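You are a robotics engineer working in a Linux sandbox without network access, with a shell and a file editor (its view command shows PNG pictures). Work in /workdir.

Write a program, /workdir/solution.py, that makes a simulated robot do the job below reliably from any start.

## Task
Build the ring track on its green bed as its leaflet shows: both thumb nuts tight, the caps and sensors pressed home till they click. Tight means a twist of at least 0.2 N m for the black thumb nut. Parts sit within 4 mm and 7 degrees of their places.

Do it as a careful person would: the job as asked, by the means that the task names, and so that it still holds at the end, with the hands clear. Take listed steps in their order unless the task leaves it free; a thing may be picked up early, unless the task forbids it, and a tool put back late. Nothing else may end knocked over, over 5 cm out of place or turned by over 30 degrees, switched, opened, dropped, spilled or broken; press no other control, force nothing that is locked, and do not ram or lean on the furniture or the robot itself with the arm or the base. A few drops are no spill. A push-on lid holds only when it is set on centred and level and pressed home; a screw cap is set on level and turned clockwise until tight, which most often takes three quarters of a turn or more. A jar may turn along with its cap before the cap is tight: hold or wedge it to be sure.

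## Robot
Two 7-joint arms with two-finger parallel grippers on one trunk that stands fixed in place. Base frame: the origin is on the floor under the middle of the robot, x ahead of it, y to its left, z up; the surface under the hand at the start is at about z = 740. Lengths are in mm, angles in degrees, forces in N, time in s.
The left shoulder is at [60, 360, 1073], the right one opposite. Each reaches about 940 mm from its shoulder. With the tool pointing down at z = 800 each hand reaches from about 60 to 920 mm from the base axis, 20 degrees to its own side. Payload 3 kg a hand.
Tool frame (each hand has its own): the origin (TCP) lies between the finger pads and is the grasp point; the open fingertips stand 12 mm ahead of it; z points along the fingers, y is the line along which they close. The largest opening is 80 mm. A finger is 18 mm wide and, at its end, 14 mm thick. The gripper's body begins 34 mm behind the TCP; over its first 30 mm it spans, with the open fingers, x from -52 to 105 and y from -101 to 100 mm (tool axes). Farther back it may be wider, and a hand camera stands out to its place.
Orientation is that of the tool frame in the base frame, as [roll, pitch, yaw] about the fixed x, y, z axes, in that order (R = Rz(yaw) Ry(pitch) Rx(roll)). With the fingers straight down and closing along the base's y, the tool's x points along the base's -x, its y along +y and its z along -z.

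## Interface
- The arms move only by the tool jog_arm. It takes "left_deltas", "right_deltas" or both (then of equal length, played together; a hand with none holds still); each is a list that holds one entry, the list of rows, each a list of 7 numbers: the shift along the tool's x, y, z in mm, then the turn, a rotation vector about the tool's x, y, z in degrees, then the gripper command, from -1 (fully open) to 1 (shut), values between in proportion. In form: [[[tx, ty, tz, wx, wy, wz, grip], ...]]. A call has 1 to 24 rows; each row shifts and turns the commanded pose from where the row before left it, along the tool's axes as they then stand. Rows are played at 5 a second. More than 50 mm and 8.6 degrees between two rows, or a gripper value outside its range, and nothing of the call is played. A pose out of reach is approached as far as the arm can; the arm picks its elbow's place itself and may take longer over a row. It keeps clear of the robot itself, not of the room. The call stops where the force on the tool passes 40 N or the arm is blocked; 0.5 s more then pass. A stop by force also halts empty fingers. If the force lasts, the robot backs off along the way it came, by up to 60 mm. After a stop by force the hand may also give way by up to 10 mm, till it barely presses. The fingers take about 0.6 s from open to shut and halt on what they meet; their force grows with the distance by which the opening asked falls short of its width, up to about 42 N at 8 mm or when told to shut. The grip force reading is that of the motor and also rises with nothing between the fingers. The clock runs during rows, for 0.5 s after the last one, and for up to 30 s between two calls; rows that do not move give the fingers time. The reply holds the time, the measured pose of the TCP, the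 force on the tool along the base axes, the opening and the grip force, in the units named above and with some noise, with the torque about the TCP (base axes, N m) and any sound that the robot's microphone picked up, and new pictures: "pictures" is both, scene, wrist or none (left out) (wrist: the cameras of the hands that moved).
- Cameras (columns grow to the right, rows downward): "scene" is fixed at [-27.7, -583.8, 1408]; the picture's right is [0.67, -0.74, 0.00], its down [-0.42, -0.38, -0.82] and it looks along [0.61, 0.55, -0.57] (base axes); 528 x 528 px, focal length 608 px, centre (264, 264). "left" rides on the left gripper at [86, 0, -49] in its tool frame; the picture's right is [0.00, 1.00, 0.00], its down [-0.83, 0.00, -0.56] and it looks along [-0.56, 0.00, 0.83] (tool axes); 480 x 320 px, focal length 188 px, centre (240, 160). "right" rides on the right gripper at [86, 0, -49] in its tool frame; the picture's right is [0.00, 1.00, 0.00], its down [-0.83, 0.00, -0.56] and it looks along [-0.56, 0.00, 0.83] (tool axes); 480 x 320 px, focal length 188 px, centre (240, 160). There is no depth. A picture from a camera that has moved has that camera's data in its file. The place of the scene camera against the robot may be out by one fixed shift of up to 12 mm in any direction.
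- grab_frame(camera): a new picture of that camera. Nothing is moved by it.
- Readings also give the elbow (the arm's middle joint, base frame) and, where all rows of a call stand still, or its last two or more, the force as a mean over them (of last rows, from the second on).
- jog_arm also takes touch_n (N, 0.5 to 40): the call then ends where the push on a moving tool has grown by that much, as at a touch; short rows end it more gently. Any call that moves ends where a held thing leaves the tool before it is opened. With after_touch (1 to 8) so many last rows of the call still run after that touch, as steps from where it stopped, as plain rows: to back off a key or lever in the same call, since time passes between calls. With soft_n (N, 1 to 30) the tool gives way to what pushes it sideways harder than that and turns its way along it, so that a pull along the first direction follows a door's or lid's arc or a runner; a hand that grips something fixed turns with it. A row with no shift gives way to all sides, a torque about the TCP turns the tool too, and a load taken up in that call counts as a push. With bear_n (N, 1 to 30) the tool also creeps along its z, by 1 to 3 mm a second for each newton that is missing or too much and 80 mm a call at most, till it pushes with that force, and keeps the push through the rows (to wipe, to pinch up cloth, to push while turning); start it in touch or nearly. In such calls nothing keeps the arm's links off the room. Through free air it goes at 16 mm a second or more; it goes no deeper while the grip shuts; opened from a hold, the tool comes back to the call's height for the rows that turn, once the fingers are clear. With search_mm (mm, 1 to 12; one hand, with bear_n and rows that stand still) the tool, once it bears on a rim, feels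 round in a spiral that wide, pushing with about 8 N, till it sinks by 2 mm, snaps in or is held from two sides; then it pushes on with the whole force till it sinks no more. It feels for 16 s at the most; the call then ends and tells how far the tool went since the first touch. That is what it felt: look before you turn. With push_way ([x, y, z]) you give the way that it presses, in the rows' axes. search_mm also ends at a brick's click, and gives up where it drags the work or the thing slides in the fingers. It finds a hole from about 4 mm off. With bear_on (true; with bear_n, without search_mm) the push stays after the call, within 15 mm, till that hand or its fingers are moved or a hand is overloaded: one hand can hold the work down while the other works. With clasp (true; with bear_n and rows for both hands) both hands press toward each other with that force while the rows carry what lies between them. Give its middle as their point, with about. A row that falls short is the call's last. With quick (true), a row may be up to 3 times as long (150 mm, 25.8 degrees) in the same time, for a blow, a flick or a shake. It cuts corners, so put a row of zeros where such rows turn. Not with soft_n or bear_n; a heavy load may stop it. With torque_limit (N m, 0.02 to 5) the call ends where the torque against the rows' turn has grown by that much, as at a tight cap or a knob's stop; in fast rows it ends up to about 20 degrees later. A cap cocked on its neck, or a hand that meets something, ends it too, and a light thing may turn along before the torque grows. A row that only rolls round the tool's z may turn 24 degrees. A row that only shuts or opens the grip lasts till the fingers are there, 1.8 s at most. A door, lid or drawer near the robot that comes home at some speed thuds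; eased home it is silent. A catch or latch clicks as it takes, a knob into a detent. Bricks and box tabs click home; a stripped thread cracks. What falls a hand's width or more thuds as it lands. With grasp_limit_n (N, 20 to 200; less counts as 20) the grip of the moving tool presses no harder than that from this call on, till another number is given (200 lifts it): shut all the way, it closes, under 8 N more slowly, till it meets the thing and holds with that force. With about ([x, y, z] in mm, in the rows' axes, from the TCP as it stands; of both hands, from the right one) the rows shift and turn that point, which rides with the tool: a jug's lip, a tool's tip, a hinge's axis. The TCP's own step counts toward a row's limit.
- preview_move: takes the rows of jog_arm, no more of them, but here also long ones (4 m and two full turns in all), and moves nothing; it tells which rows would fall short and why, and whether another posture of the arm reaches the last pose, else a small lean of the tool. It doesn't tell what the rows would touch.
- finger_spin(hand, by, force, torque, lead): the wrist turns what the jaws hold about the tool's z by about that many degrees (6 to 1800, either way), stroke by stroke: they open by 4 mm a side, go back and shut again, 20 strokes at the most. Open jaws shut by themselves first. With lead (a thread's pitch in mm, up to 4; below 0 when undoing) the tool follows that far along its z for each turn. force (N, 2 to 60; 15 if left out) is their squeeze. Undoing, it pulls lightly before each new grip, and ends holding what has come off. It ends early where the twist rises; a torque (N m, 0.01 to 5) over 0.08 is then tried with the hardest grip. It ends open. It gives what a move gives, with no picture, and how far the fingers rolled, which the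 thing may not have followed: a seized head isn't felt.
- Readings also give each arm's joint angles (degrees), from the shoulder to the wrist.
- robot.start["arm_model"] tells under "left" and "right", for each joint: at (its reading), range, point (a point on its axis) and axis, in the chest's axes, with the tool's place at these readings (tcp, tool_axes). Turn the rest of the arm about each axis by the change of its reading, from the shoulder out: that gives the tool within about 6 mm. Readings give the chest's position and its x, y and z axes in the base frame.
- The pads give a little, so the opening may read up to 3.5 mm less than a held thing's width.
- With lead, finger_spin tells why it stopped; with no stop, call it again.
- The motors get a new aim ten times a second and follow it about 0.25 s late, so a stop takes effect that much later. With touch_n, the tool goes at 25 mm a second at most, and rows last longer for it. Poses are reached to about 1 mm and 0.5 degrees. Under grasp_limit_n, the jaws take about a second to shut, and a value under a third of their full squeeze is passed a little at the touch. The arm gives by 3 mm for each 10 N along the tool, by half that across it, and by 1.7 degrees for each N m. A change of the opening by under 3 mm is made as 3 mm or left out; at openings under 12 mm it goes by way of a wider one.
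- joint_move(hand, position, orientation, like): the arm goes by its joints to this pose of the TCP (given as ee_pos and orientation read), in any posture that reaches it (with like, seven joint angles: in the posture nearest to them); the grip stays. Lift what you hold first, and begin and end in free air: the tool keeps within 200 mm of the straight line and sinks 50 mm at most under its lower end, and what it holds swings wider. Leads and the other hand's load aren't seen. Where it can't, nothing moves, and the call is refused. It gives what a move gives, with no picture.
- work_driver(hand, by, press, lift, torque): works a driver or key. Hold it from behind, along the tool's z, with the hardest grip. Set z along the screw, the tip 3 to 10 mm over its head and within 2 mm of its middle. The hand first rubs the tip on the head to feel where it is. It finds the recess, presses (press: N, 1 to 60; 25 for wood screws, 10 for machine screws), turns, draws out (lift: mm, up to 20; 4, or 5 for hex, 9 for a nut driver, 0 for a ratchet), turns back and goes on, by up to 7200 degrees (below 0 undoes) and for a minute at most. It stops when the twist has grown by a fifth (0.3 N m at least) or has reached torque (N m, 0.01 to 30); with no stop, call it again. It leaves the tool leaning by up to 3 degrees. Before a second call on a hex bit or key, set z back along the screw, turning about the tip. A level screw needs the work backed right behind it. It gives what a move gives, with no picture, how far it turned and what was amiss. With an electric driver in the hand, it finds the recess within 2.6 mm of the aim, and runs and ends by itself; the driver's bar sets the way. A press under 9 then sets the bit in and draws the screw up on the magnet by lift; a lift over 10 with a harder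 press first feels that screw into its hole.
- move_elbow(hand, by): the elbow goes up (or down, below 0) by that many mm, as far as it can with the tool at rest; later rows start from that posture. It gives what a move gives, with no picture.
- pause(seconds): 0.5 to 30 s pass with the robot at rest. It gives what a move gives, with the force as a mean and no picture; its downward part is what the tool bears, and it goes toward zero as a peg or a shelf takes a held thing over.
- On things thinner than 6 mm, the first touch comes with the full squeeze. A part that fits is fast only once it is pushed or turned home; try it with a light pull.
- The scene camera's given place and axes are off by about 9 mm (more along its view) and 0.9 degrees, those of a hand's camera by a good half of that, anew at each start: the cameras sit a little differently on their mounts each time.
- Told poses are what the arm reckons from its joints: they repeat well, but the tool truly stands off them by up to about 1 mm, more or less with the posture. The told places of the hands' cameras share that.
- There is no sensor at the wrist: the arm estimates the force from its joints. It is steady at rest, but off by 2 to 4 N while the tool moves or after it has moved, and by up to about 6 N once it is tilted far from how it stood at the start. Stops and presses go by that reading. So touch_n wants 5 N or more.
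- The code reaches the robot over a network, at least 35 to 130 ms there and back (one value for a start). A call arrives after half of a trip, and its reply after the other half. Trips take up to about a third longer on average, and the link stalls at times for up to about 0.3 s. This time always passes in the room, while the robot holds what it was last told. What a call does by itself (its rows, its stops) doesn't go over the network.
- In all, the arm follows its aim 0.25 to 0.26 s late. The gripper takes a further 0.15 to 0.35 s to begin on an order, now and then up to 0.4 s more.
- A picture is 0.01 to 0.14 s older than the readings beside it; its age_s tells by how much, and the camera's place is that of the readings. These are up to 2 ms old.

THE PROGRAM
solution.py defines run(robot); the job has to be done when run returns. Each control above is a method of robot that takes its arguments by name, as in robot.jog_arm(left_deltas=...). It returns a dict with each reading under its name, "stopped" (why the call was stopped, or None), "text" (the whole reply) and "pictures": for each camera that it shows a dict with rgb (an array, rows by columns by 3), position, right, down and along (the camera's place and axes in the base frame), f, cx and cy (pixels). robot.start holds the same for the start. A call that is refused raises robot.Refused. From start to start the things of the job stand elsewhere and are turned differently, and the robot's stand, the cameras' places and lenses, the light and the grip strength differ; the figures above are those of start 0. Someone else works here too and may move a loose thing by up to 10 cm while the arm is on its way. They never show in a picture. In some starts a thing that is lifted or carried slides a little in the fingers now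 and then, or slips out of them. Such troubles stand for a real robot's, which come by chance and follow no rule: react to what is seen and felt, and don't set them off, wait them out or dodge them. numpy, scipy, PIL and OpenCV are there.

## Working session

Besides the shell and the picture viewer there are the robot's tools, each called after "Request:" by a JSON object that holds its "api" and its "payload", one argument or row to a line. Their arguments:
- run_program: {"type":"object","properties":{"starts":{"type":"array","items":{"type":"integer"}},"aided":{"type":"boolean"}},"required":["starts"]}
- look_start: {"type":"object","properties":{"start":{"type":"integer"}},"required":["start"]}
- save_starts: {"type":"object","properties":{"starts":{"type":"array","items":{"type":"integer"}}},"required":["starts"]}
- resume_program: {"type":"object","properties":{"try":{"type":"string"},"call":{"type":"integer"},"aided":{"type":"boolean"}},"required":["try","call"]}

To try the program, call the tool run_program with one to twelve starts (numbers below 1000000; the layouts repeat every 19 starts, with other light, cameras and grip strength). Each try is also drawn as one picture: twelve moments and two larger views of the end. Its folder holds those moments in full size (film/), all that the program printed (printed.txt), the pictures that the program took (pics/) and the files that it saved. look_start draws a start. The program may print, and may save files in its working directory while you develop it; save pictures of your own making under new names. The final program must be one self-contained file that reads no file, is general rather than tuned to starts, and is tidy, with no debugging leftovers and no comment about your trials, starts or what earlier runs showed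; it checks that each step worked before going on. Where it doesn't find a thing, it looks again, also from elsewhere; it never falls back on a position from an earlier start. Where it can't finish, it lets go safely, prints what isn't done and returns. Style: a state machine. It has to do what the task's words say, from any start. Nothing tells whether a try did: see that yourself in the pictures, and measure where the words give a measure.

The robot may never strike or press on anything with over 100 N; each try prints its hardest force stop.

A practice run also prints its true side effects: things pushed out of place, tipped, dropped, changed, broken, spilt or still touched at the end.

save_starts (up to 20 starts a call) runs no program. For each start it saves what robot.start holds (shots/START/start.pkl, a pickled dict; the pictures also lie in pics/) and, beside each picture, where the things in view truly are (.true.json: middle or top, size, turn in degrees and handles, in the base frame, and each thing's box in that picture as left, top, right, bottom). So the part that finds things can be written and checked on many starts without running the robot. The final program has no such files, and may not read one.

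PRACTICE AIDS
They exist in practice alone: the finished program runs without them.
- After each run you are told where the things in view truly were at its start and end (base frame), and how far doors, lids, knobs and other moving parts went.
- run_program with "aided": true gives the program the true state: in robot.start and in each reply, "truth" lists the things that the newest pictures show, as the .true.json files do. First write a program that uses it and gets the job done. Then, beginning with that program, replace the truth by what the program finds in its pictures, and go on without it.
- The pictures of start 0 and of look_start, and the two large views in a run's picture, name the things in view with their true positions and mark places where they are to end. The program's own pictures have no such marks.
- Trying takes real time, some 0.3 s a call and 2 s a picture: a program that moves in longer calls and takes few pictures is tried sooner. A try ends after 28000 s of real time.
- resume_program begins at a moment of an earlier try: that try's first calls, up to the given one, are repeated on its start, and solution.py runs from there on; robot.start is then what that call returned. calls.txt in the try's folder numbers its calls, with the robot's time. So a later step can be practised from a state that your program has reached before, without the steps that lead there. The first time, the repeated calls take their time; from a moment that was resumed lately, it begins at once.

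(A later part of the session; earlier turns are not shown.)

```bash
cd /workdir && cat src/z_machine.py
```

```text
# ----------------------------------------------------------------------------------------------
# The state machine
# ----------------------------------------------------------------------------------------------

NUT_TORQUES = (0.33, 0.33, 0.33, 0.33, 0.28, 0.25)
NUT_THREAD = 7.6
NUT_PITCH = 1.25
SNAP_FORCES = (15, 23, 30)
MOST_TRIES = 14
BED_VIEWS = [(0, -20, 200, 0, 0), (0, -55, 125, 0, -18), (20, 0, 130, 50, 0), (0, 10, 140, 0, 18),
             (0, 0, 130, -80, 0)]
SURVEY_POINTS = [(-70, 80), (-220, 50), (-220, -170), (-70, -170), (80, -170), (230, -170),
                 (380, -170), (380, 60), (230, 60), (80, 80)]


class State(enum.Enum):
    """Each value names the Builder's method that does the state's work and returns the next."""
    FIND_BED = "find_bed"
    CALIBRATE = "calibrate"
    SURVEY = "survey"
    CHOOSE = "choose"
    SEARCH = "search"
    APPROACH = "approach"
    GRASP = "grasp"
    LOOSEN = "loosen"
    LIFT = "lift"
    CARRY = "carry"
    SET_DOWN = "set_down"
    INSERT = "insert"
    PRESS = "press"
    TIGHTEN = "tighten"
    CHECK = "check"
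    RECOVER = "recover"
    FINISH = "finish"
    END = None


class Stuck(Exception):
    """The job can't be brought any farther."""


class Builder:
    def __init__(self, robot):
        self.robot = robot
        self.arms = [Arm(robot, "left"), Arm(robot, "right")]
        self.steps = leaflet_steps()
        self.world = self.planner = self.plan = None
        self.final_move = False
        self.lost_at = []
        self.tries = collections.Counter()

    def run(self):
        state = State.FIND_BED
        while state is not State.END:
            try:
                state = getattr(self, state.value)()
            except (Blocked, self.robot.Refused) as trouble:
                print(f"{state.value}: {trouble}")
                state = State.RECOVER
            except Stuck as trouble:
                print(f"Giving up: {trouble}")
                state = State.FINISH

    # --- helpers ---

    @property
    def step(self):
        return next((step for step in self.steps if not step.done), None)

    @property
    def needed(self):
        return collections.Counter(step.kind.name for step in self.steps if not step.done)

    @property
    def missing(self):
        return [name for name, count in self.needed.items() if len(self.world.stock(KINDS[name])) < count]

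    def attempt(self, what, most=MOST_TRIES):
        """Count a try at something within the present step; returns how many went before."""
        self.tries[self.step, what] += 1
        if self.tries[self.step, what] > most:
            raise Stuck(f"too many tries to {what}")
        return self.tries[self.step, what] - 1

    def use(self, arm):
        for other in self.arms:
            if other is not arm and not other.parked:
                self.park(other)
        self.arm = arm
        return arm

    def park(self, arm):
        home = shift(300, 430 * arm.outward, 1030) @ DOWN
        if self.world:
            self.travel(arm, home)
        else:
            arm.move(home)
        arm.parked = True

    def travel(self, arm, goal):
        load = [self.plan.thing] if arm.holding else []
        solids = self.plan.loaded_hand if load else hand_solids(round(max(arm.width, arm.opening)))
        corners = self.world.obstacles(*load).route(arm, arm.aim, goal, solids)
        if not corners:
            arm.out_of_reach.append(goal)
            raise OutOfReach(f"the {arm.side} arm has no clear way")
        arm.move(*corners)

    def look_at(self, points, yaw=0):
        """Pictures from above these points of the table (in the bed's frame)."""
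        views, obstacles = [], self.world.obstacles()
        for x, y in points:
            options = []
            for inward, back, arm in itertools.product((0, 60, 120, 180), (0, 60, 120), self.arms):
                spot = carry(self.world.bed, (x - inward * np.sign(x), y - back, 180))
                tool = shift(*spot) @ turn(z=yaw) @ shift(x=30) @ DOWN
                options.append(((inward + back) / 20 + arm.parked + arm.strain(tool), (arm, tool)))
            best = cheapest(options, lambda option: 20 * obstacles.crowding(option[1], OPEN), 40)
            if best:
                arm, tool = best[1]
                self.use(arm).opening = OPEN
                with contextlib.suppress(OutOfReach):
                    self.travel(arm, tool)
                views.append(arm.look())
        return views

    def lose(self, *things):
        """These things aren't where they were thought to be."""
        self.lost_at += [carry(inv(self.world.bed), thing.middle)[:2] for thing in things]
        self.world.loose = [thing for thing in self.world.loose if thing not in things]
        return State.SEARCH

    def off_place(self, pose):
        """Where the planned thing, with that pose, is from the present step's place."""
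        return (carry(pose, self.plan.thing.kind.shape.middle)
                - carry(self.arm.bed @ self.step.place, self.step.kind.shape.middle))

    def let_go(self):
        """Open a little and draw back the way the hand came."""
        arm = self.arm
        if arm.opening == 0:
            arm.open(arm.width + 9)
        arm.move(shift(*40 * arm.bed[:3, :3] @ self.plan.way) @ arm.aim, step=15)

    def measure_grip(self, doubt=0.04):
        """Look at how the part sits in the fingers now. Returns the picture and how sure that is."""
        plan, view = self.plan, self.arm.look()
        if not self.arm.holding:
            raise Blocked(f"the {plan.thing.kind.name} slipped out")
        finder = Finder([view], self.world.things(plan.thing))
        sure, held = finder.in_hand(plan.thing.kind, inv(plan.grip), inv(plan.first_grip), doubt)
        plan.grip = inv(held)
        return view, sure

    # --- getting to know the bench ---

    def find_bed(self):
        shift_x = (0, 120, -60)[self.attempt("find the bed", 3)]
        views = []
        for arm in self.arms:
            arm.move(shift(300 + shift_x, 200 * arm.outward, 1080) @ DOWN)
            views.append(arm.look())
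            learn_table_tone(views[-1:], shift(z=TABLE_Z), (450, -250), (750, 250))
        bed = find_bed(views)
        for arm in self.arms:
            arm.bed = bed
        return State.FIND_BED if bed is None else State.CALIBRATE

    def calibrate(self):
        for arm in reversed(self.arms):
            side, views = self.use(arm).outward, []
            inward = unit((arm.shoulder - arm.bed[:3, 3]) * (1, 1, 0))
            for x, y, z, yaw, lean in BED_VIEWS:
                tool = shift(*carry(arm.bed, (x * side, y, z))) @ turn(z=yaw * side) @ DOWN @ turn(y=lean)
                back = min(range(0, 241, 20), key=lambda by: by / 50 + arm.strain(shift(*by * inward) @ tool))
                with contextlib.suppress(OutOfReach):
                    arm.move(shift(*back * inward) @ tool)
                views.append(arm.look())
            arm.move(views[0].tool)
            learn_table_tone(views, arm.bed, (-200, -150), (200, 130))
            bed = find_bed(views)
            mount, bed, share = calibrate(views, arm.bed if bed is None else bed)
            if share < 0.45:
                return State.FIND_BED
            arm.camera.mount, arm.bed = mount, bed
        if gap(*(arm.bed for arm in self.arms))[0] > 4:
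            return State.FIND_BED
        self.world = World(self.arm.bed)
        self.planner = Planner(self.world, self.arms, self.steps)
        return State.SURVEY

    def survey(self):
        views = self.look_at(SURVEY_POINTS, (0, 20, -20, 0)[self.attempt("survey the bench", 4)])
        if not self.world.find_fixtures(views):
            return State.SURVEY
        self.world.find_parts(views, self.needed, strayed=False)
        self.world.find_clutter(views)
        return State.SEARCH if self.missing else State.CHOOSE

    def search(self):
        """Look round where things were lost, or else over the whole bench, each time turned anew."""
        world, step, nearby = self.world, self.step, bool(self.lost_at)
        if nearby:
            self.attempt("find a part again", 30)
            x, y = self.lost_at[-1]
            views = self.look_at([(x - 60, y - 50), (x + 60, y - 50), (x, y + 40)])
            self.lost_at.pop()
        else:
            yaw = (0, 50, -50, 25)[self.attempt("find the missing parts", 4)]
            views = self.look_at(SURVEY_POINTS, yaw)
        self.lose(*world.forget_moved(views))
        world.find_at(views, step.kind, [world.bed @ step.place], self.needed[step.kind.name], 0.5)
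        world.find_parts(views, self.needed, strayed=True)
        world.find_clutter(views)
        if not self.missing:
            self.lost_at = []
        return State.SEARCH if self.missing and (nearby or self.lost_at) else State.CHOOSE

    # --- deciding what to move ---

    def choose(self):
        step = self.step
        if step is None:
            return State.FINISH
        if not self.world.stock(step.kind):
            return State.SEARCH
        early = self.attempt(f"plan for the {step.name}", 60) < 20
        room = early and self.planner.make_room(step)
        direct = not room and self.planner.place(step)
        self.plan, self.final_move = room or direct or self.planner.prepare(step), bool(direct)
        if not self.plan:
            if self.attempt(f"find a way to take the {step.name}", 3) != 1:
                return self.lose(*self.world.stock(step.kind))
            self.world.clutter = []
            return State.CHOOSE
        self.use(self.plan.arm)
        return State.APPROACH if self.within_reach(self.plan) else State.CHOOSE

    def hover_height(self):
        return self.step.travel + 20 if self.final_move else 30

    def within_reach(self, plan):
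        """Ask the arm whether it can go all the way; what it can't is barred from later plans."""
        arm, above = plan.arm, shift(z=75) @ plan.pick
        there = self.world.obstacles().route(arm, arm.aim, above, hand_solids(plan.opening))
        if not there or not arm.reaches(there + [plan.pick]):
            arm.out_of_reach.append(plan.pick)
            return False
        onward = self.world.obstacles(plan.thing).route(
            arm, shift(z=35) @ plan.pick, plan.place(self.hover_height()), plan.loaded_hand)
        if not onward or not arm.reaches(there + [plan.pick] + onward + [plan.place()]):
            arm.out_of_reach.append(plan.place())
            return False
        return True

    # --- moving a part ---

    def approach(self):
        """Come down over the part, and see that it and its neighbours are still there."""
        arm, plan, thing, views = self.arm, self.plan, self.plan.thing, []
        wary = self.attempt("take a part", 30) % 3 < 2
        arm.opening = plan.opening
        self.travel(arm, shift(z=75) @ plan.pick)
        for height in (75, 30):
            arm.move(shift(z=height) @ plan.pick, step=25)
            views.append(arm.look())
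            finder, before = Finder(views, self.world.things(thing)), thing.pose
            sure, pose = finder.follow(thing.kind, thing.pose, self.world.spread_of(thing))
            if thing.strayed and len(views) > 1:
                spot = shift(*thing.middle[:2], thing.corners[:, 2].min()) @ turn(z=heading(pose[:3, 0]))
                other = finder.settle_anyhow(thing.kind, spot)
                sure, pose = other if other[0] > sure + 0.03 else (sure, pose)
                thing.strayed = False
            if sure < 0.35 or finder.likeness(views[-1:], thing.kind, pose) < 0.1:
                return self.lose(thing)
            expected, thing.pose = plan.pick, pose
            moved = wary and self.world.forget_moved(views[-1:])
            if moved:
                return self.lose(*moved)
            if (angle_between(before[2, :3], pose[2, :3]) > 8 or gap(expected, plan.pick)[1] > 30
                    or self.world.obstacles(thing).clearance(hand_solids(plan.opening), plan.pick) < 0):
                return State.CHOOSE
        return State.GRASP

    def grasp(self):
        arm, plan = self.arm, self.plan
        flat = np.ptp(plan.thing.corners[:, 2]) < 6
        arm.feel([shift(z=20) @ plan.pick, shift(z=-5 * flat) @ plan.pick], 2 if flat else 4,
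                 touch_n=6 if flat else 10)
        if gap(arm.pose, plan.pick)[0] < 5:
            arm.open(0)
            if arm.holding and abs(arm.width - plan.width) < 4 + abs(plan.skew) / 5:
                on_stud = self.step.threaded and norm(self.off_place(plan.thing.pose)[:2]) < 4
                return State.LOOSEN if on_stud and self.final_move else State.LIFT
            arm.open(plan.opening)
        arm.move(shift(z=50) @ arm.aim, step=15)
        return self.lose(plan.thing)

    def lift(self):
        """Lift the part; one that is part way on is drawn off the way it goes on."""
        arm, step, by = self.arm, self.step, 35 * UP
        if norm(self.off_place(self.plan.thing.pose)) < 20:
            by = (step.travel + 10) * arm.bed[:3, :3] @ step.way
        arm.move(shift(*by) @ arm.aim, step=15)
        return State.CARRY

    def carry(self):
        """Bring the part over its goal; where it has slid too far for that, lay it down."""
        arm, plan = self.arm, self.plan
        _, sure = self.measure_grip()
        if sure < 0.3 or not self.grip_suits():
            return self.put_aside()
        self.travel(arm, plan.place(self.hover_height()))
        return State.INSERT if self.final_move else State.SET_DOWN

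    def grip_suits(self):
        """Whether the part can go to its goal as it now sits in the fingers."""
        plan, tool = self.plan, self.plan.place()
        if self.final_move and self.step.threaded:
            if norm(plan.grip[:2, 3]) > 1.5 or norm(lean_of(tool)) > 3:
                return False
        obstacles = self.world.obstacles(plan.thing)
        return (self.arm.strain(tool) < math.inf
                and obstacles.clearance(hand_solids(round(plan.width)), tool) > -1)

    def put_aside(self):
        """Carry the held part to a free spot, to take it anew from there."""
        self.attempt("put a part aside")
        plan = self.planner.lay_down(self.plan)
        if plan:
            self.plan, self.final_move = plan, False
        self.travel(self.arm, self.plan.place(self.hover_height()))
        return State.INSERT if self.final_move else State.SET_DOWN

    def set_down(self):
        arm, plan = self.arm, self.plan
        self.measure_grip()
        arm.feel([plan.place(20), plan.place(-8)], 3, touch_n=6)
        plan.thing.pose = self.world.bed @ plan.goal
        self.let_go()
        return self.lose(plan.thing)

    # --- fitting a part ---

    def aim_at_base(self, view):
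        """The tool's pose with the part at its place, by where the picture shows what it sits on."""
        plan, base = self.plan, self.world.named(self.step.base)
        held = Thing(plan.thing.kind, view.tool @ inv(plan.grip))
        expected = self.arm.bed @ inv(self.world.bed) @ base.pose
        finder = Finder([view], self.world.things(base, plan.thing) + [held])
        sure, pose = finder.refine([view], base.kind, expected, IN_PLACE, (3, 2, 1.5))
        trusted = sure > 0.45 and gap(pose, expected)[0] < 3
        return pose @ inv(expected) @ plan.place() if trusted else plan.place()

    def insert(self):
        """Line the part up, lower it by feel, and see that it has gone on before letting go."""
        arm, plan, step = self.arm, self.plan, self.step
        self.measure_grip()
        if self.attempt(f"fit the {step.name}") % 3 == 2 or not self.grip_suits():
            return self.put_aside()
        arm.move(plan.place(step.travel + 7), step=20)
        seat = self.aim_at_base(self.measure_grip()[0])
        out = arm.bed[:3, :3] @ step.way
        rest = NUT_THREAD if step.threaded else 0

        def height():
            return (arm.pose[:3, 3] - seat[:3, 3]) @ out - rest

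        arm.felt_home = False
        arm.feel([shift(*(step.travel + 3) * out) @ seat, shift(*(rest - 3) * out) @ seat], 2, touch_n=6)
        if height() > 3:
            arm.bear(8, -out, min(24, 5 + int(height() / 3)))
        if height() > (1.3 if rest else 3.5):
            arm.bear(10, -out, search_mm=1.5 if rest else 3)
        if step.snaps and height() < 5:
            self.press_home(-out)
        if not arm.felt_home:
            self.measure_grip(0.25 if abs(height()) < 3 else 0.04)
            if norm(self.off_place(arm.pose @ inv(plan.grip))) > rest + np.clip(step.travel - 12, 4.5, 10):
                arm.move(shift(*(self.hover_height() - height()) * out) @ arm.aim, step=10)
                return State.CARRY
        if rest:
            return State.TIGHTEN
        self.let_go()
        return State.CHECK

    def press_home(self, way):
        for force in SNAP_FORCES:
            if not self.arm.felt_home:
                self.arm.bear(force, way, 8)

    def press(self):
        """Press a part home with the shut fingertips."""
        arm, step = self.arm, self.step
        self.attempt(f"press the {step.name} home", 3)
        grip = shift(z=step.kind.shape.corners[:, 2].max() + 12) @ DOWN
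        plan = replace(self.plan, cost=0, grip=grip, width=0).aimed(
            step.goals, self.world.obstacles(self.plan.thing))
        if not plan:
            raise Stuck(f"no room to press the {step.name}")
        arm.open(0)
        self.travel(arm, plan.place(25))
        arm.feel([plan.place()], 3, touch_n=6)
        self.press_home(-UP)
        arm.move(shift(z=30) @ arm.aim, step=15)
        arm.open(50)
        return State.CHECK

    def tighten(self):
        """Run the nut down the whole of its thread, till the twist asked for is reached."""
        arm, rolled = self.arm, 0.0
        for torque in NUT_TORQUES:
            stop = arm.spin(by=1800, force=40, torque=torque, lead=NUT_PITCH)
            rolled += arm.reply["fingers rolled"]
            arm.felt_home = "torque asked for" in stop and rolled / 360 * NUT_PITCH > NUT_THREAD - 2.5
            if arm.felt_home:
                break
        self.let_go()
        return State.CHECK

    def loosen(self):
        """Take a nut that didn't go home off its stud again."""
        self.attempt(f"undo the {self.step.name}", 10)
        self.arm.spin(by=-1800, force=40, torque=1, lead=-NUT_PITCH)
        return State.LIFT if self.arm.holding else State.LOOSEN

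    def check(self):
        """See that the part sits at its place, with the hand clear."""
        arm, step, thing = self.arm, self.step, self.plan.thing
        views = [arm.look()]
        arm.opening = 60
        arm.move(shift(z=25) @ arm.aim)
        views.append(arm.look())
        goal = arm.bed @ self.plan.goal
        sure, pose = Finder(views, self.world.things(thing)).refine(views, step.kind, goal, (2, 2, 3, 1, 1, 1))
        thing.pose = self.world.bed @ step.place
        if not arm.felt_home:
            if step.threaded or sure < 0.35 or np.greater(gap(pose, goal), (3.5, 6)).any():
                return self.lose(thing)
            if step.snaps:
                return State.PRESS
        print(f"The {step.name} is in place.")
        self.world.loose.remove(thing)
        self.world.fast.append(thing)
        step.done = True
        for each in self.arms:
            each.felt_home, each.out_of_reach = False, []
        return State.CHOOSE

    # --- trouble, and the end ---

    def recover(self):
        arm = self.arm
        self.attempt("get past a stop")
        if not self.world:
            return State.FIND_BED
        if not self.world.named("rack"):
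            return State.SURVEY
        if arm.opening == 0:
            arm.open(0)
            if not arm.holding:
                self.plan.thing.pose = arm.pose @ inv(self.plan.grip)
                self.lose(self.plan.thing)
                arm.open(20)
        arm.move(shift(z=20) @ arm.aim, step=10)
        return State.CARRY if arm.holding else State.SEARCH if self.lost_at else State.CHOOSE

    def finish(self):
        try:
            if self.arm.holding:
                self.arm.feel([shift(z=-200) @ self.arm.aim], 4, touch_n=6)
                self.let_go()
            if self.world:
                self.look_at([(0, -170)])
        except (Blocked, self.robot.Refused) as trouble:
            print(f"finish: {trouble}")
        undone = [step.name for step in self.steps if not step.done]
        print("Not done: " + ", ".join(undone) if undone else "The ring track is built.")
        return State.END


def run(robot):
    Builder(robot).run()
```

```bash
cd /workdir && cat src/a_geometry.py src/b_models.py
```

```text
import collections
import contextlib
import copy
import enum
import functools
import itertools
import math
import operator
import re
from dataclasses import dataclass, replace

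import cv2
import numpy as np
from scipy import ndimage
from scipy.spatial.transform import Rotation

# ----------------------------------------------------------------------------------------------
# Poses (4 x 4 matrices, mm and degrees)
# ----------------------------------------------------------------------------------------------

UP = np.array([0.0, 0.0, 1.0])
inv = np.linalg.inv
norm = np.linalg.norm
by_first = operator.itemgetter(0)


def shift(x=0.0, y=0.0, z=0.0):
    pose = np.eye(4)
    pose[:3, 3] = x, y, z
    return pose


def turn(x=0.0, y=0.0, z=0.0):
    """The turn by a rotation vector."""
    pose = np.eye(4)
    pose[:3, :3] = cv2.Rodrigues(np.radians([x, y, z]))[0]
    return pose


def nudge(six):
    return shift(*six[:3]) @ turn(*six[3:])


def carry(pose, points):
    return np.asarray(points, float) @ pose[:3, :3].T + pose[:3, 3]


def turn_of(pose):
    return Rotation.from_matrix(pose[:3, :3]).as_rotvec(degrees=True)


def heading(vector):
    return math.degrees(math.atan2(vector[1], vector[0]))


def wrap(angle, period=360.0):
    return (angle + period / 2) % period - period / 2


def angle_between(a, b):
    return math.degrees(math.atan2(norm(np.cross(a, b)), np.dot(a, b)))


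def unit(vectors):
    return vectors / np.maximum(norm(vectors, axis=-1, keepdims=True), 1e-9)


def gap(a, b):
    """Distance and angle between two poses."""
    return norm(a[:3, 3] - b[:3, 3]), norm(turn_of(inv(a) @ b))


# ----------------------------------------------------------------------------------------------
# Shapes
# ----------------------------------------------------------------------------------------------

class Solid:
    """A convex body between two rings of points. A mark is a flat one: a hole in a face."""

    def __init__(self, low, high, paint, mark=False):
        self.low, self.high, self.paint, self.mark = low, high, paint, mark
        self.corners = np.vstack([low, high])
        self.middle = self.corners.mean(0)
        cap = np.cross(low[len(low) // 3] - low[0], low[-(len(low) // 3)] - low[0])
        sides = np.cross(np.roll(low, -1, 0) - low, high - low)
        self.normals = unit(np.vstack([sides, -cap, cap]))
        self.offsets = (self.normals * np.vstack([low, low[0], high[0]])).sum(1)

    def moved(self, pose):
        return Solid(carry(pose, self.low), carry(pose, self.high), self.paint, self.mark)

    def edges(self):
        """Each edge as its two ends and the normals of its two faces."""
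        count = len(self.low)
        for i in range(count):
            after = (i + 1) % count
            if self.mark:
                yield self.high[i], self.high[after], self.normals[-1], self.normals[-1] * 0.5
                continue
            yield self.high[i], self.high[after], self.normals[i], self.normals[-1]
            yield self.low[i], self.low[after], self.normals[i], self.normals[-2]
            yield self.low[i], self.high[i], self.normals[i], self.normals[(i - 1) % count]

    def points(self):
        """Points strewn along its edges."""
        return np.vstack([np.linspace(a, b, min(math.ceil(norm(b - a) / 4), 60), endpoint=False)
                          for a, b, _, _ in self.edges()])

    def distance(self, points):
        """A lower bound of the points' distance; below zero inside."""
        return (points @ self.normals.T - self.offsets).max(1)

    def hides(self, eye, points, margin):
        """Whether this body, grown by margin, lies between the eye and each point."""
        outside = self.normals @ eye - self.offsets - margin
        rate = (points - eye) @ self.normals.T
        rate[np.abs(rate) < 1e-9] = 1e-9
        crossing = -outside / rate
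        enter = np.where(rate < 0, crossing, 0).max(1)
        leave = np.where(rate > 0, crossing, 1).min(1)
        return enter < leave


def prism(outline, bottom, top, paint, taper=1.0, mark=False):
    outline = np.array(outline, float)
    middle = outline.mean(0)
    upper = middle + (outline - middle) * taper
    level = np.ones(len(outline))
    return Solid(np.c_[outline, bottom * level], np.c_[upper, top * level], paint, mark)


def rectangle(x0, x1, y0, y1, radius=0.0):
    corners = [(x1 - radius, y1 - radius), (x0 + radius, y1 - radius),
               (x0 + radius, y0 + radius), (x1 - radius, y0 + radius)]
    if not radius:
        return corners
    return [(x + radius * math.cos(a), y + radius * math.sin(a))
            for k, (x, y) in enumerate(corners)
            for a in np.radians(90 * k + np.arange(0, 91, 30))]


def circle(diameter, x=0.0, y=0.0):
    angles = np.radians(np.arange(0, 360, 15))
    return np.c_[x + diameter / 2 * np.cos(angles), y + diameter / 2 * np.sin(angles)]


def box(x0, x1, y0, y1, bottom, top, paint=None, radius=0.0):
    return prism(rectangle(x0, x1, y0, y1, radius), bottom, top, paint)


def block(length, width, bottom, top, paint=None, radius=0.0):
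    return box(-length / 2, length / 2, -width / 2, width / 2, bottom, top, paint, radius)


def rod(diameter, bottom, top, paint=None, x=0.0, y=0.0, taper=1.0):
    return prism(circle(diameter, x, y), bottom, top, paint, taper)


def hole(outline, height):
    return prism(outline, height - 0.01, height, "hole", mark=True)


class Shape:
    """Solids that move together, with points strewn along their edges."""

    SPACING = 2.0

    def __init__(self, solids, creases=True):
        self.solids = list(solids)
        self.bodies = [solid for solid in self.solids if not solid.mark]
        self.corners = np.vstack([solid.corners for solid in self.bodies])
        self.middle = (self.corners.min(0) + self.corners.max(0)) / 2
        self.radius = norm(self.corners - self.middle, axis=1).max()
        rows = []
        for solid in self.solids:
            for a, b, one, other in solid.edges():
                count = math.ceil(norm(b - a) / self.SPACING)
                step = (b - a) / count
                rows += [np.r_[a + (k + 0.5) * step, step, one, other] for k in range(count)]
        self.points, self.steps, self.one, self.other = np.split(np.array(rows), 4, axis=1)
        self.sharp = creases & ((self.one * self.other).sum(1) < 0.75)

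    def seen_from(self, eye):
        """Indices of the edge points that show from the eye."""
        sight = eye - self.points
        one, other = (self.one * sight).sum(1) > 0, (self.other * sight).sum(1) > 0
        shown = np.flatnonzero((one ^ other) | (one & other & self.sharp))
        for solid in self.bodies:
            shown = shown[~solid.hides(eye, self.points[shown], -0.1)]
        return shown


# ----------------------------------------------------------------------------------------------
# The kit, as its leaflet shows it. The bed's frame lies on the table under its middle: x along
# the bed to the right, y toward the leaflet.
# ----------------------------------------------------------------------------------------------

TABLE_Z = 740.0
SLANT = 12.0
SLANT_UP = turn(y=SLANT)[:3, 2]


def socket(x, base, length):
    """A slanted socket for a leaf spring that stands on a face (or hangs from it: length < 0)."""
    mouth = carry(shift(x, 0, base) @ turn(y=SLANT), block(14, 40.6, length - 1, length).high)
    foot = mouth - np.outer((mouth[:, 2] - base) / SLANT_UP[2], SLANT_UP)
    return Solid(foot, mouth, "dark") if length > 0 else Solid(mouth, foot, "dark")


BED = Shape([block(222.8, 62.8, 0, 18, "green", 4), block(14, 14, 18, 74.7, "dark"),
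             rod(8, 18, 46, "steel", -94), rod(8, 18, 46, "steel", 94),
             socket(-60.8, 18, 28.8), socket(45.2, 18, 28.8)]
            + [solid for x in (-70, 70) for y in (-39.7, 39.7)
               for solid in (box(x - 10, x + 10, y - 8.3, y + 8.3, 0, 3.3, "green"),
                             rod(9, 3.3, 6.5, "dark", x, y))])
BED_OUTLINE = Shape([solid for solid in BED.solids if solid.paint == "green"], creases=False)
RACK = Shape([block(45, 186, 0, 22, "wood", 2), hole(circle(12, 0, 29), 22),
              hole(circle(12, 0, 72), 22)])
RACK_SLOTS = [shift(0, -71, 6), shift(0, -23, 6)]
COIL = Shape([block(37.6, 37.6, 0, 3, "dark", 2), block(34, 34, 3, 37, "copper", 4),
              block(37.6, 37.6, 37, 40, "dark", 2), hole(rectangle(-7.5, 7.5, -7.5, 7.5), 40)])
SPRING = Shape([block(3, 30, 0, 65.5, "yellow"),
                Solid(block(3, 30, 0, 65.5).high, block(1.4, 27, 0, 68).high, "yellow")])
WEIGHT = Shape([rod(29.2, 0, 18, "brass"), hole(circle(9), 18),
                hole(circle(9), 0).moved(turn(x=180))])
CAP = Shape([rod(17.6, 0, 9, "dark"), rod(17.6, 9, 12.6, "dark", taper=0.84),
             hole(circle(8), 0).moved(turn(x=180))])
CARRIER = Shape([block(139.4, 41.4, 18.3, 27.3, "red"), socket(-53, 18.3, -17.3),
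                 socket(53, 18.3, -17.3), box(-17.6, 3.6, -12.5, 12.5, 4.5, 18.3, "dark"),
                 rod(8, 27.3, 54.5, "steel", -36, 10), rod(8, 27.3, 54.5, "steel", 36, 10)])


def through(outline, height):
    """The two mouths of a hole through a plate."""
    mirrored = (np.array(outline) * [1, -1])[::-1]
    return [hole(outline, height), hole(mirrored, 0).moved(turn(x=180))]


CHUTE = Shape([block(220, 44, 0, 9.6, "grey"), rod(6, 9.6, 20, "steel", 97.5, -12),
               rod(6, 9.6, 20, "steel", 97.5, 12)]
              + through(circle(8.2, -38, 10), 9.6) + through(circle(8.2, 34, 10), 9.6))
RAIL = Shape([block(184.4, 40, 0, 9, "blue", 3)]
             + through(circle(8.2, -28.5, 10), 9) + through(circle(8.2, 43.5, 10), 9)
             + through(circle(11.6, -78.5, -8), 9) + through(circle(11.6, 78.5, -8), 9)
             + through(rectangle(-59.5, 59.5, -12.7, -9), 9))
NUT = Shape([rod(15, 0, 8, "dark"), rod(25.4, 8, 17.5, "dark")] + through(circle(8), 17.5))
STOP = Shape([block(22, 42, 0, 13.8, "white", 2)]
             + through(circle(6, 0, -12), 13.8) + through(circle(6, 0, 12), 13.8))
SENSOR = Shape([rod(11.8, 0, 8, "steel"), rod(15.6, 8, 28, "orange"), rod(7.4, 28, 33, "dark")])
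ROLLER = Shape([rod(23.5, 0, 14, "dark"), hole(circle(10), 14)])
LEAFLET = Shape([Solid(box(-210, 210, 0, 190, 0, 1).low, box(-210, 210, 132, 140, 0, 265).high, None)])

# The bench that the bed is bolted to: its free top, and the pillar, the back board and the
# neighbouring workplace that stand round it.
BENCH_LOW, BENCH_HIGH = (-356, -213), (490, 300)
SURROUNDS = Shape([box(-600, -375, -20, 500, -50, 700), box(-400, 800, 362, 450, 0, 700),
                   box(520, 800, 125, 400, 0, 280), box(570, 800, -225, 125, 0, 70)])


@dataclass(eq=False)
class Kind:
    """A kind of part.

    twins are the moves that leave it as it is, and ways_up the turns with which it can lie, from
    the usual one to the farthest from that. A pinch is a place for the TCP, closing along y, with
    its width and cost; handles are pinches that will do only to move the part aside."""
    name: str
    shape: Shape
    paint: str
    twins: list
    ways_up: list
    pinches: list = ()
    handles: list = ()

    @property
    def long(self):
        return self.shape.radius > 60

    @property
    def round(self):
        return len(self.twins) > 8

    def tilt_between(self, a, b):
        """By how much it has to be tipped to get from one pose to the other."""
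        return min(angle_between((a @ twin)[2, :3], b[2, :3]) for twin in self.twins)

    def lying(self, spot, way_up):
        """Its pose when it lies that way up, with its middle over the spot."""
        corners = carry(way_up, self.shape.corners)
        x, y, _ = carry(way_up, self.shape.middle)
        return spot @ shift(-x, -y, -corners[:, 2].min()) @ way_up


@dataclass(eq=False)
class Thing:
    """A thing on the bench. One that has strayed may lie any way up, or askew on something."""
    kind: Kind
    pose: np.ndarray
    strayed: bool = False

    @property
    def middle(self):
        return carry(self.pose, self.kind.shape.middle)

    @property
    def corners(self):
        return carry(self.pose, self.kind.shape.corners)


def bodies_of(things):
    return [(solid, thing.pose) for thing in things for solid in thing.kind.shape.bodies]


def spins(step, height=None):
    """Turns about z; with a height, also those of a part that high when it is turned over."""
    twins = [turn(z=angle) for angle in range(0, 360, step)]
    return twins + ([shift(z=height) @ turn(x=180) @ twin for twin in twins] if height else [])


def pinches_at(distances, height, width):
    """Pinches across a long part, at these distances to either side of its middle."""
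    return [(shift(x, 0, height), width, 6 * (x / 100) ** 2 + abs(x) / 50)
            for x in sorted({side * distance for distance in distances for side in (-1, 1)})]


def fixture(name, shape, paint=None):
    return Kind(name, shape, paint, [UPRIGHT], [UPRIGHT])


UPRIGHT, OVER, ON_SIDE, ON_EDGE = turn(), turn(x=180), turn(y=90), turn(x=90)
KINDS = {kind.name: kind for kind in [
    Kind("coil", COIL, "copper", spins(90, 40), [UPRIGHT, ON_SIDE], [(shift(z=37), 38, 0)]),
    Kind("spring", SPRING, "yellow", spins(180), [ON_SIDE],
         [(shift(z=59) @ turn(z=90), 3, 0), (shift(z=57), 30, 6), (shift(z=47), 30, 8)],
         [(shift(z=height), 30, 0) for height in (34, 22, 10)]),
    Kind("weight", WEIGHT, "brass", spins(15, 18), [UPRIGHT, ON_SIDE], [(shift(z=16), 29, 0)],
         [(shift(z=9) @ turn(x=90), 18, 3)]),
    Kind("cap", CAP, "dark", spins(15), [UPRIGHT, ON_SIDE, OVER], [(shift(z=5), 17.5, 0)],
         [(shift(z=6.3) @ turn(x=90), 12.6, 3)]),
    Kind("carrier", CARRIER, "red", [UPRIGHT], [UPRIGHT, ON_EDGE, turn(x=-90), turn(x=134)],
         pinches_at(range(0, 60, 14), 27, 42),
         [(shift(x, 10, 44) @ turn(z=90), 8, 5) for x in (-36, 36)]),
    Kind("chute", CHUTE, "grey", [UPRIGHT], [UPRIGHT],
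         pinches_at(range(0, 61, 15), 5, 44), pinches_at((75, 88, 100), 5, 44)),
    Kind("rail", RAIL, "blue", [UPRIGHT], [UPRIGHT, OVER],
         pinches_at(range(0, 61, 15), 5, 40), pinches_at((72, 83), 5, 40)),
    Kind("nut", NUT, "dark", spins(15), [UPRIGHT, turn(y=57), ON_SIDE, OVER],
         [(shift(z=14), 25.5, 0)], [(shift(z=8.7) @ turn(x=90), 17.5, 3)]),
    Kind("stop", STOP, "white", spins(180, 13.8), [UPRIGHT, ON_SIDE, ON_EDGE],
         [(shift(z=6.9), 42, 0), (shift(z=6.9) @ turn(z=90), 22, 0.5)],
         [(shift(z=6.9) @ turn(x=90), 13.8, 3)]),
    Kind("sensor", SENSOR, "orange", spins(15), [ON_SIDE, UPRIGHT],
         [(shift(z=24), 15.6, 1), (shift(z=18), 15.6, 0)],
         [(shift(z=16.5) @ turn(x=90), 33, 3), (shift(z=10), 15.6, 0)]),
    Kind("roller", ROLLER, "dark", spins(15), [UPRIGHT]),
    fixture("bed", BED, "green"), fixture("rack", RACK, "wood"), fixture("leaflet", LEAFLET),
    fixture("surrounds", SURROUNDS)]}
```

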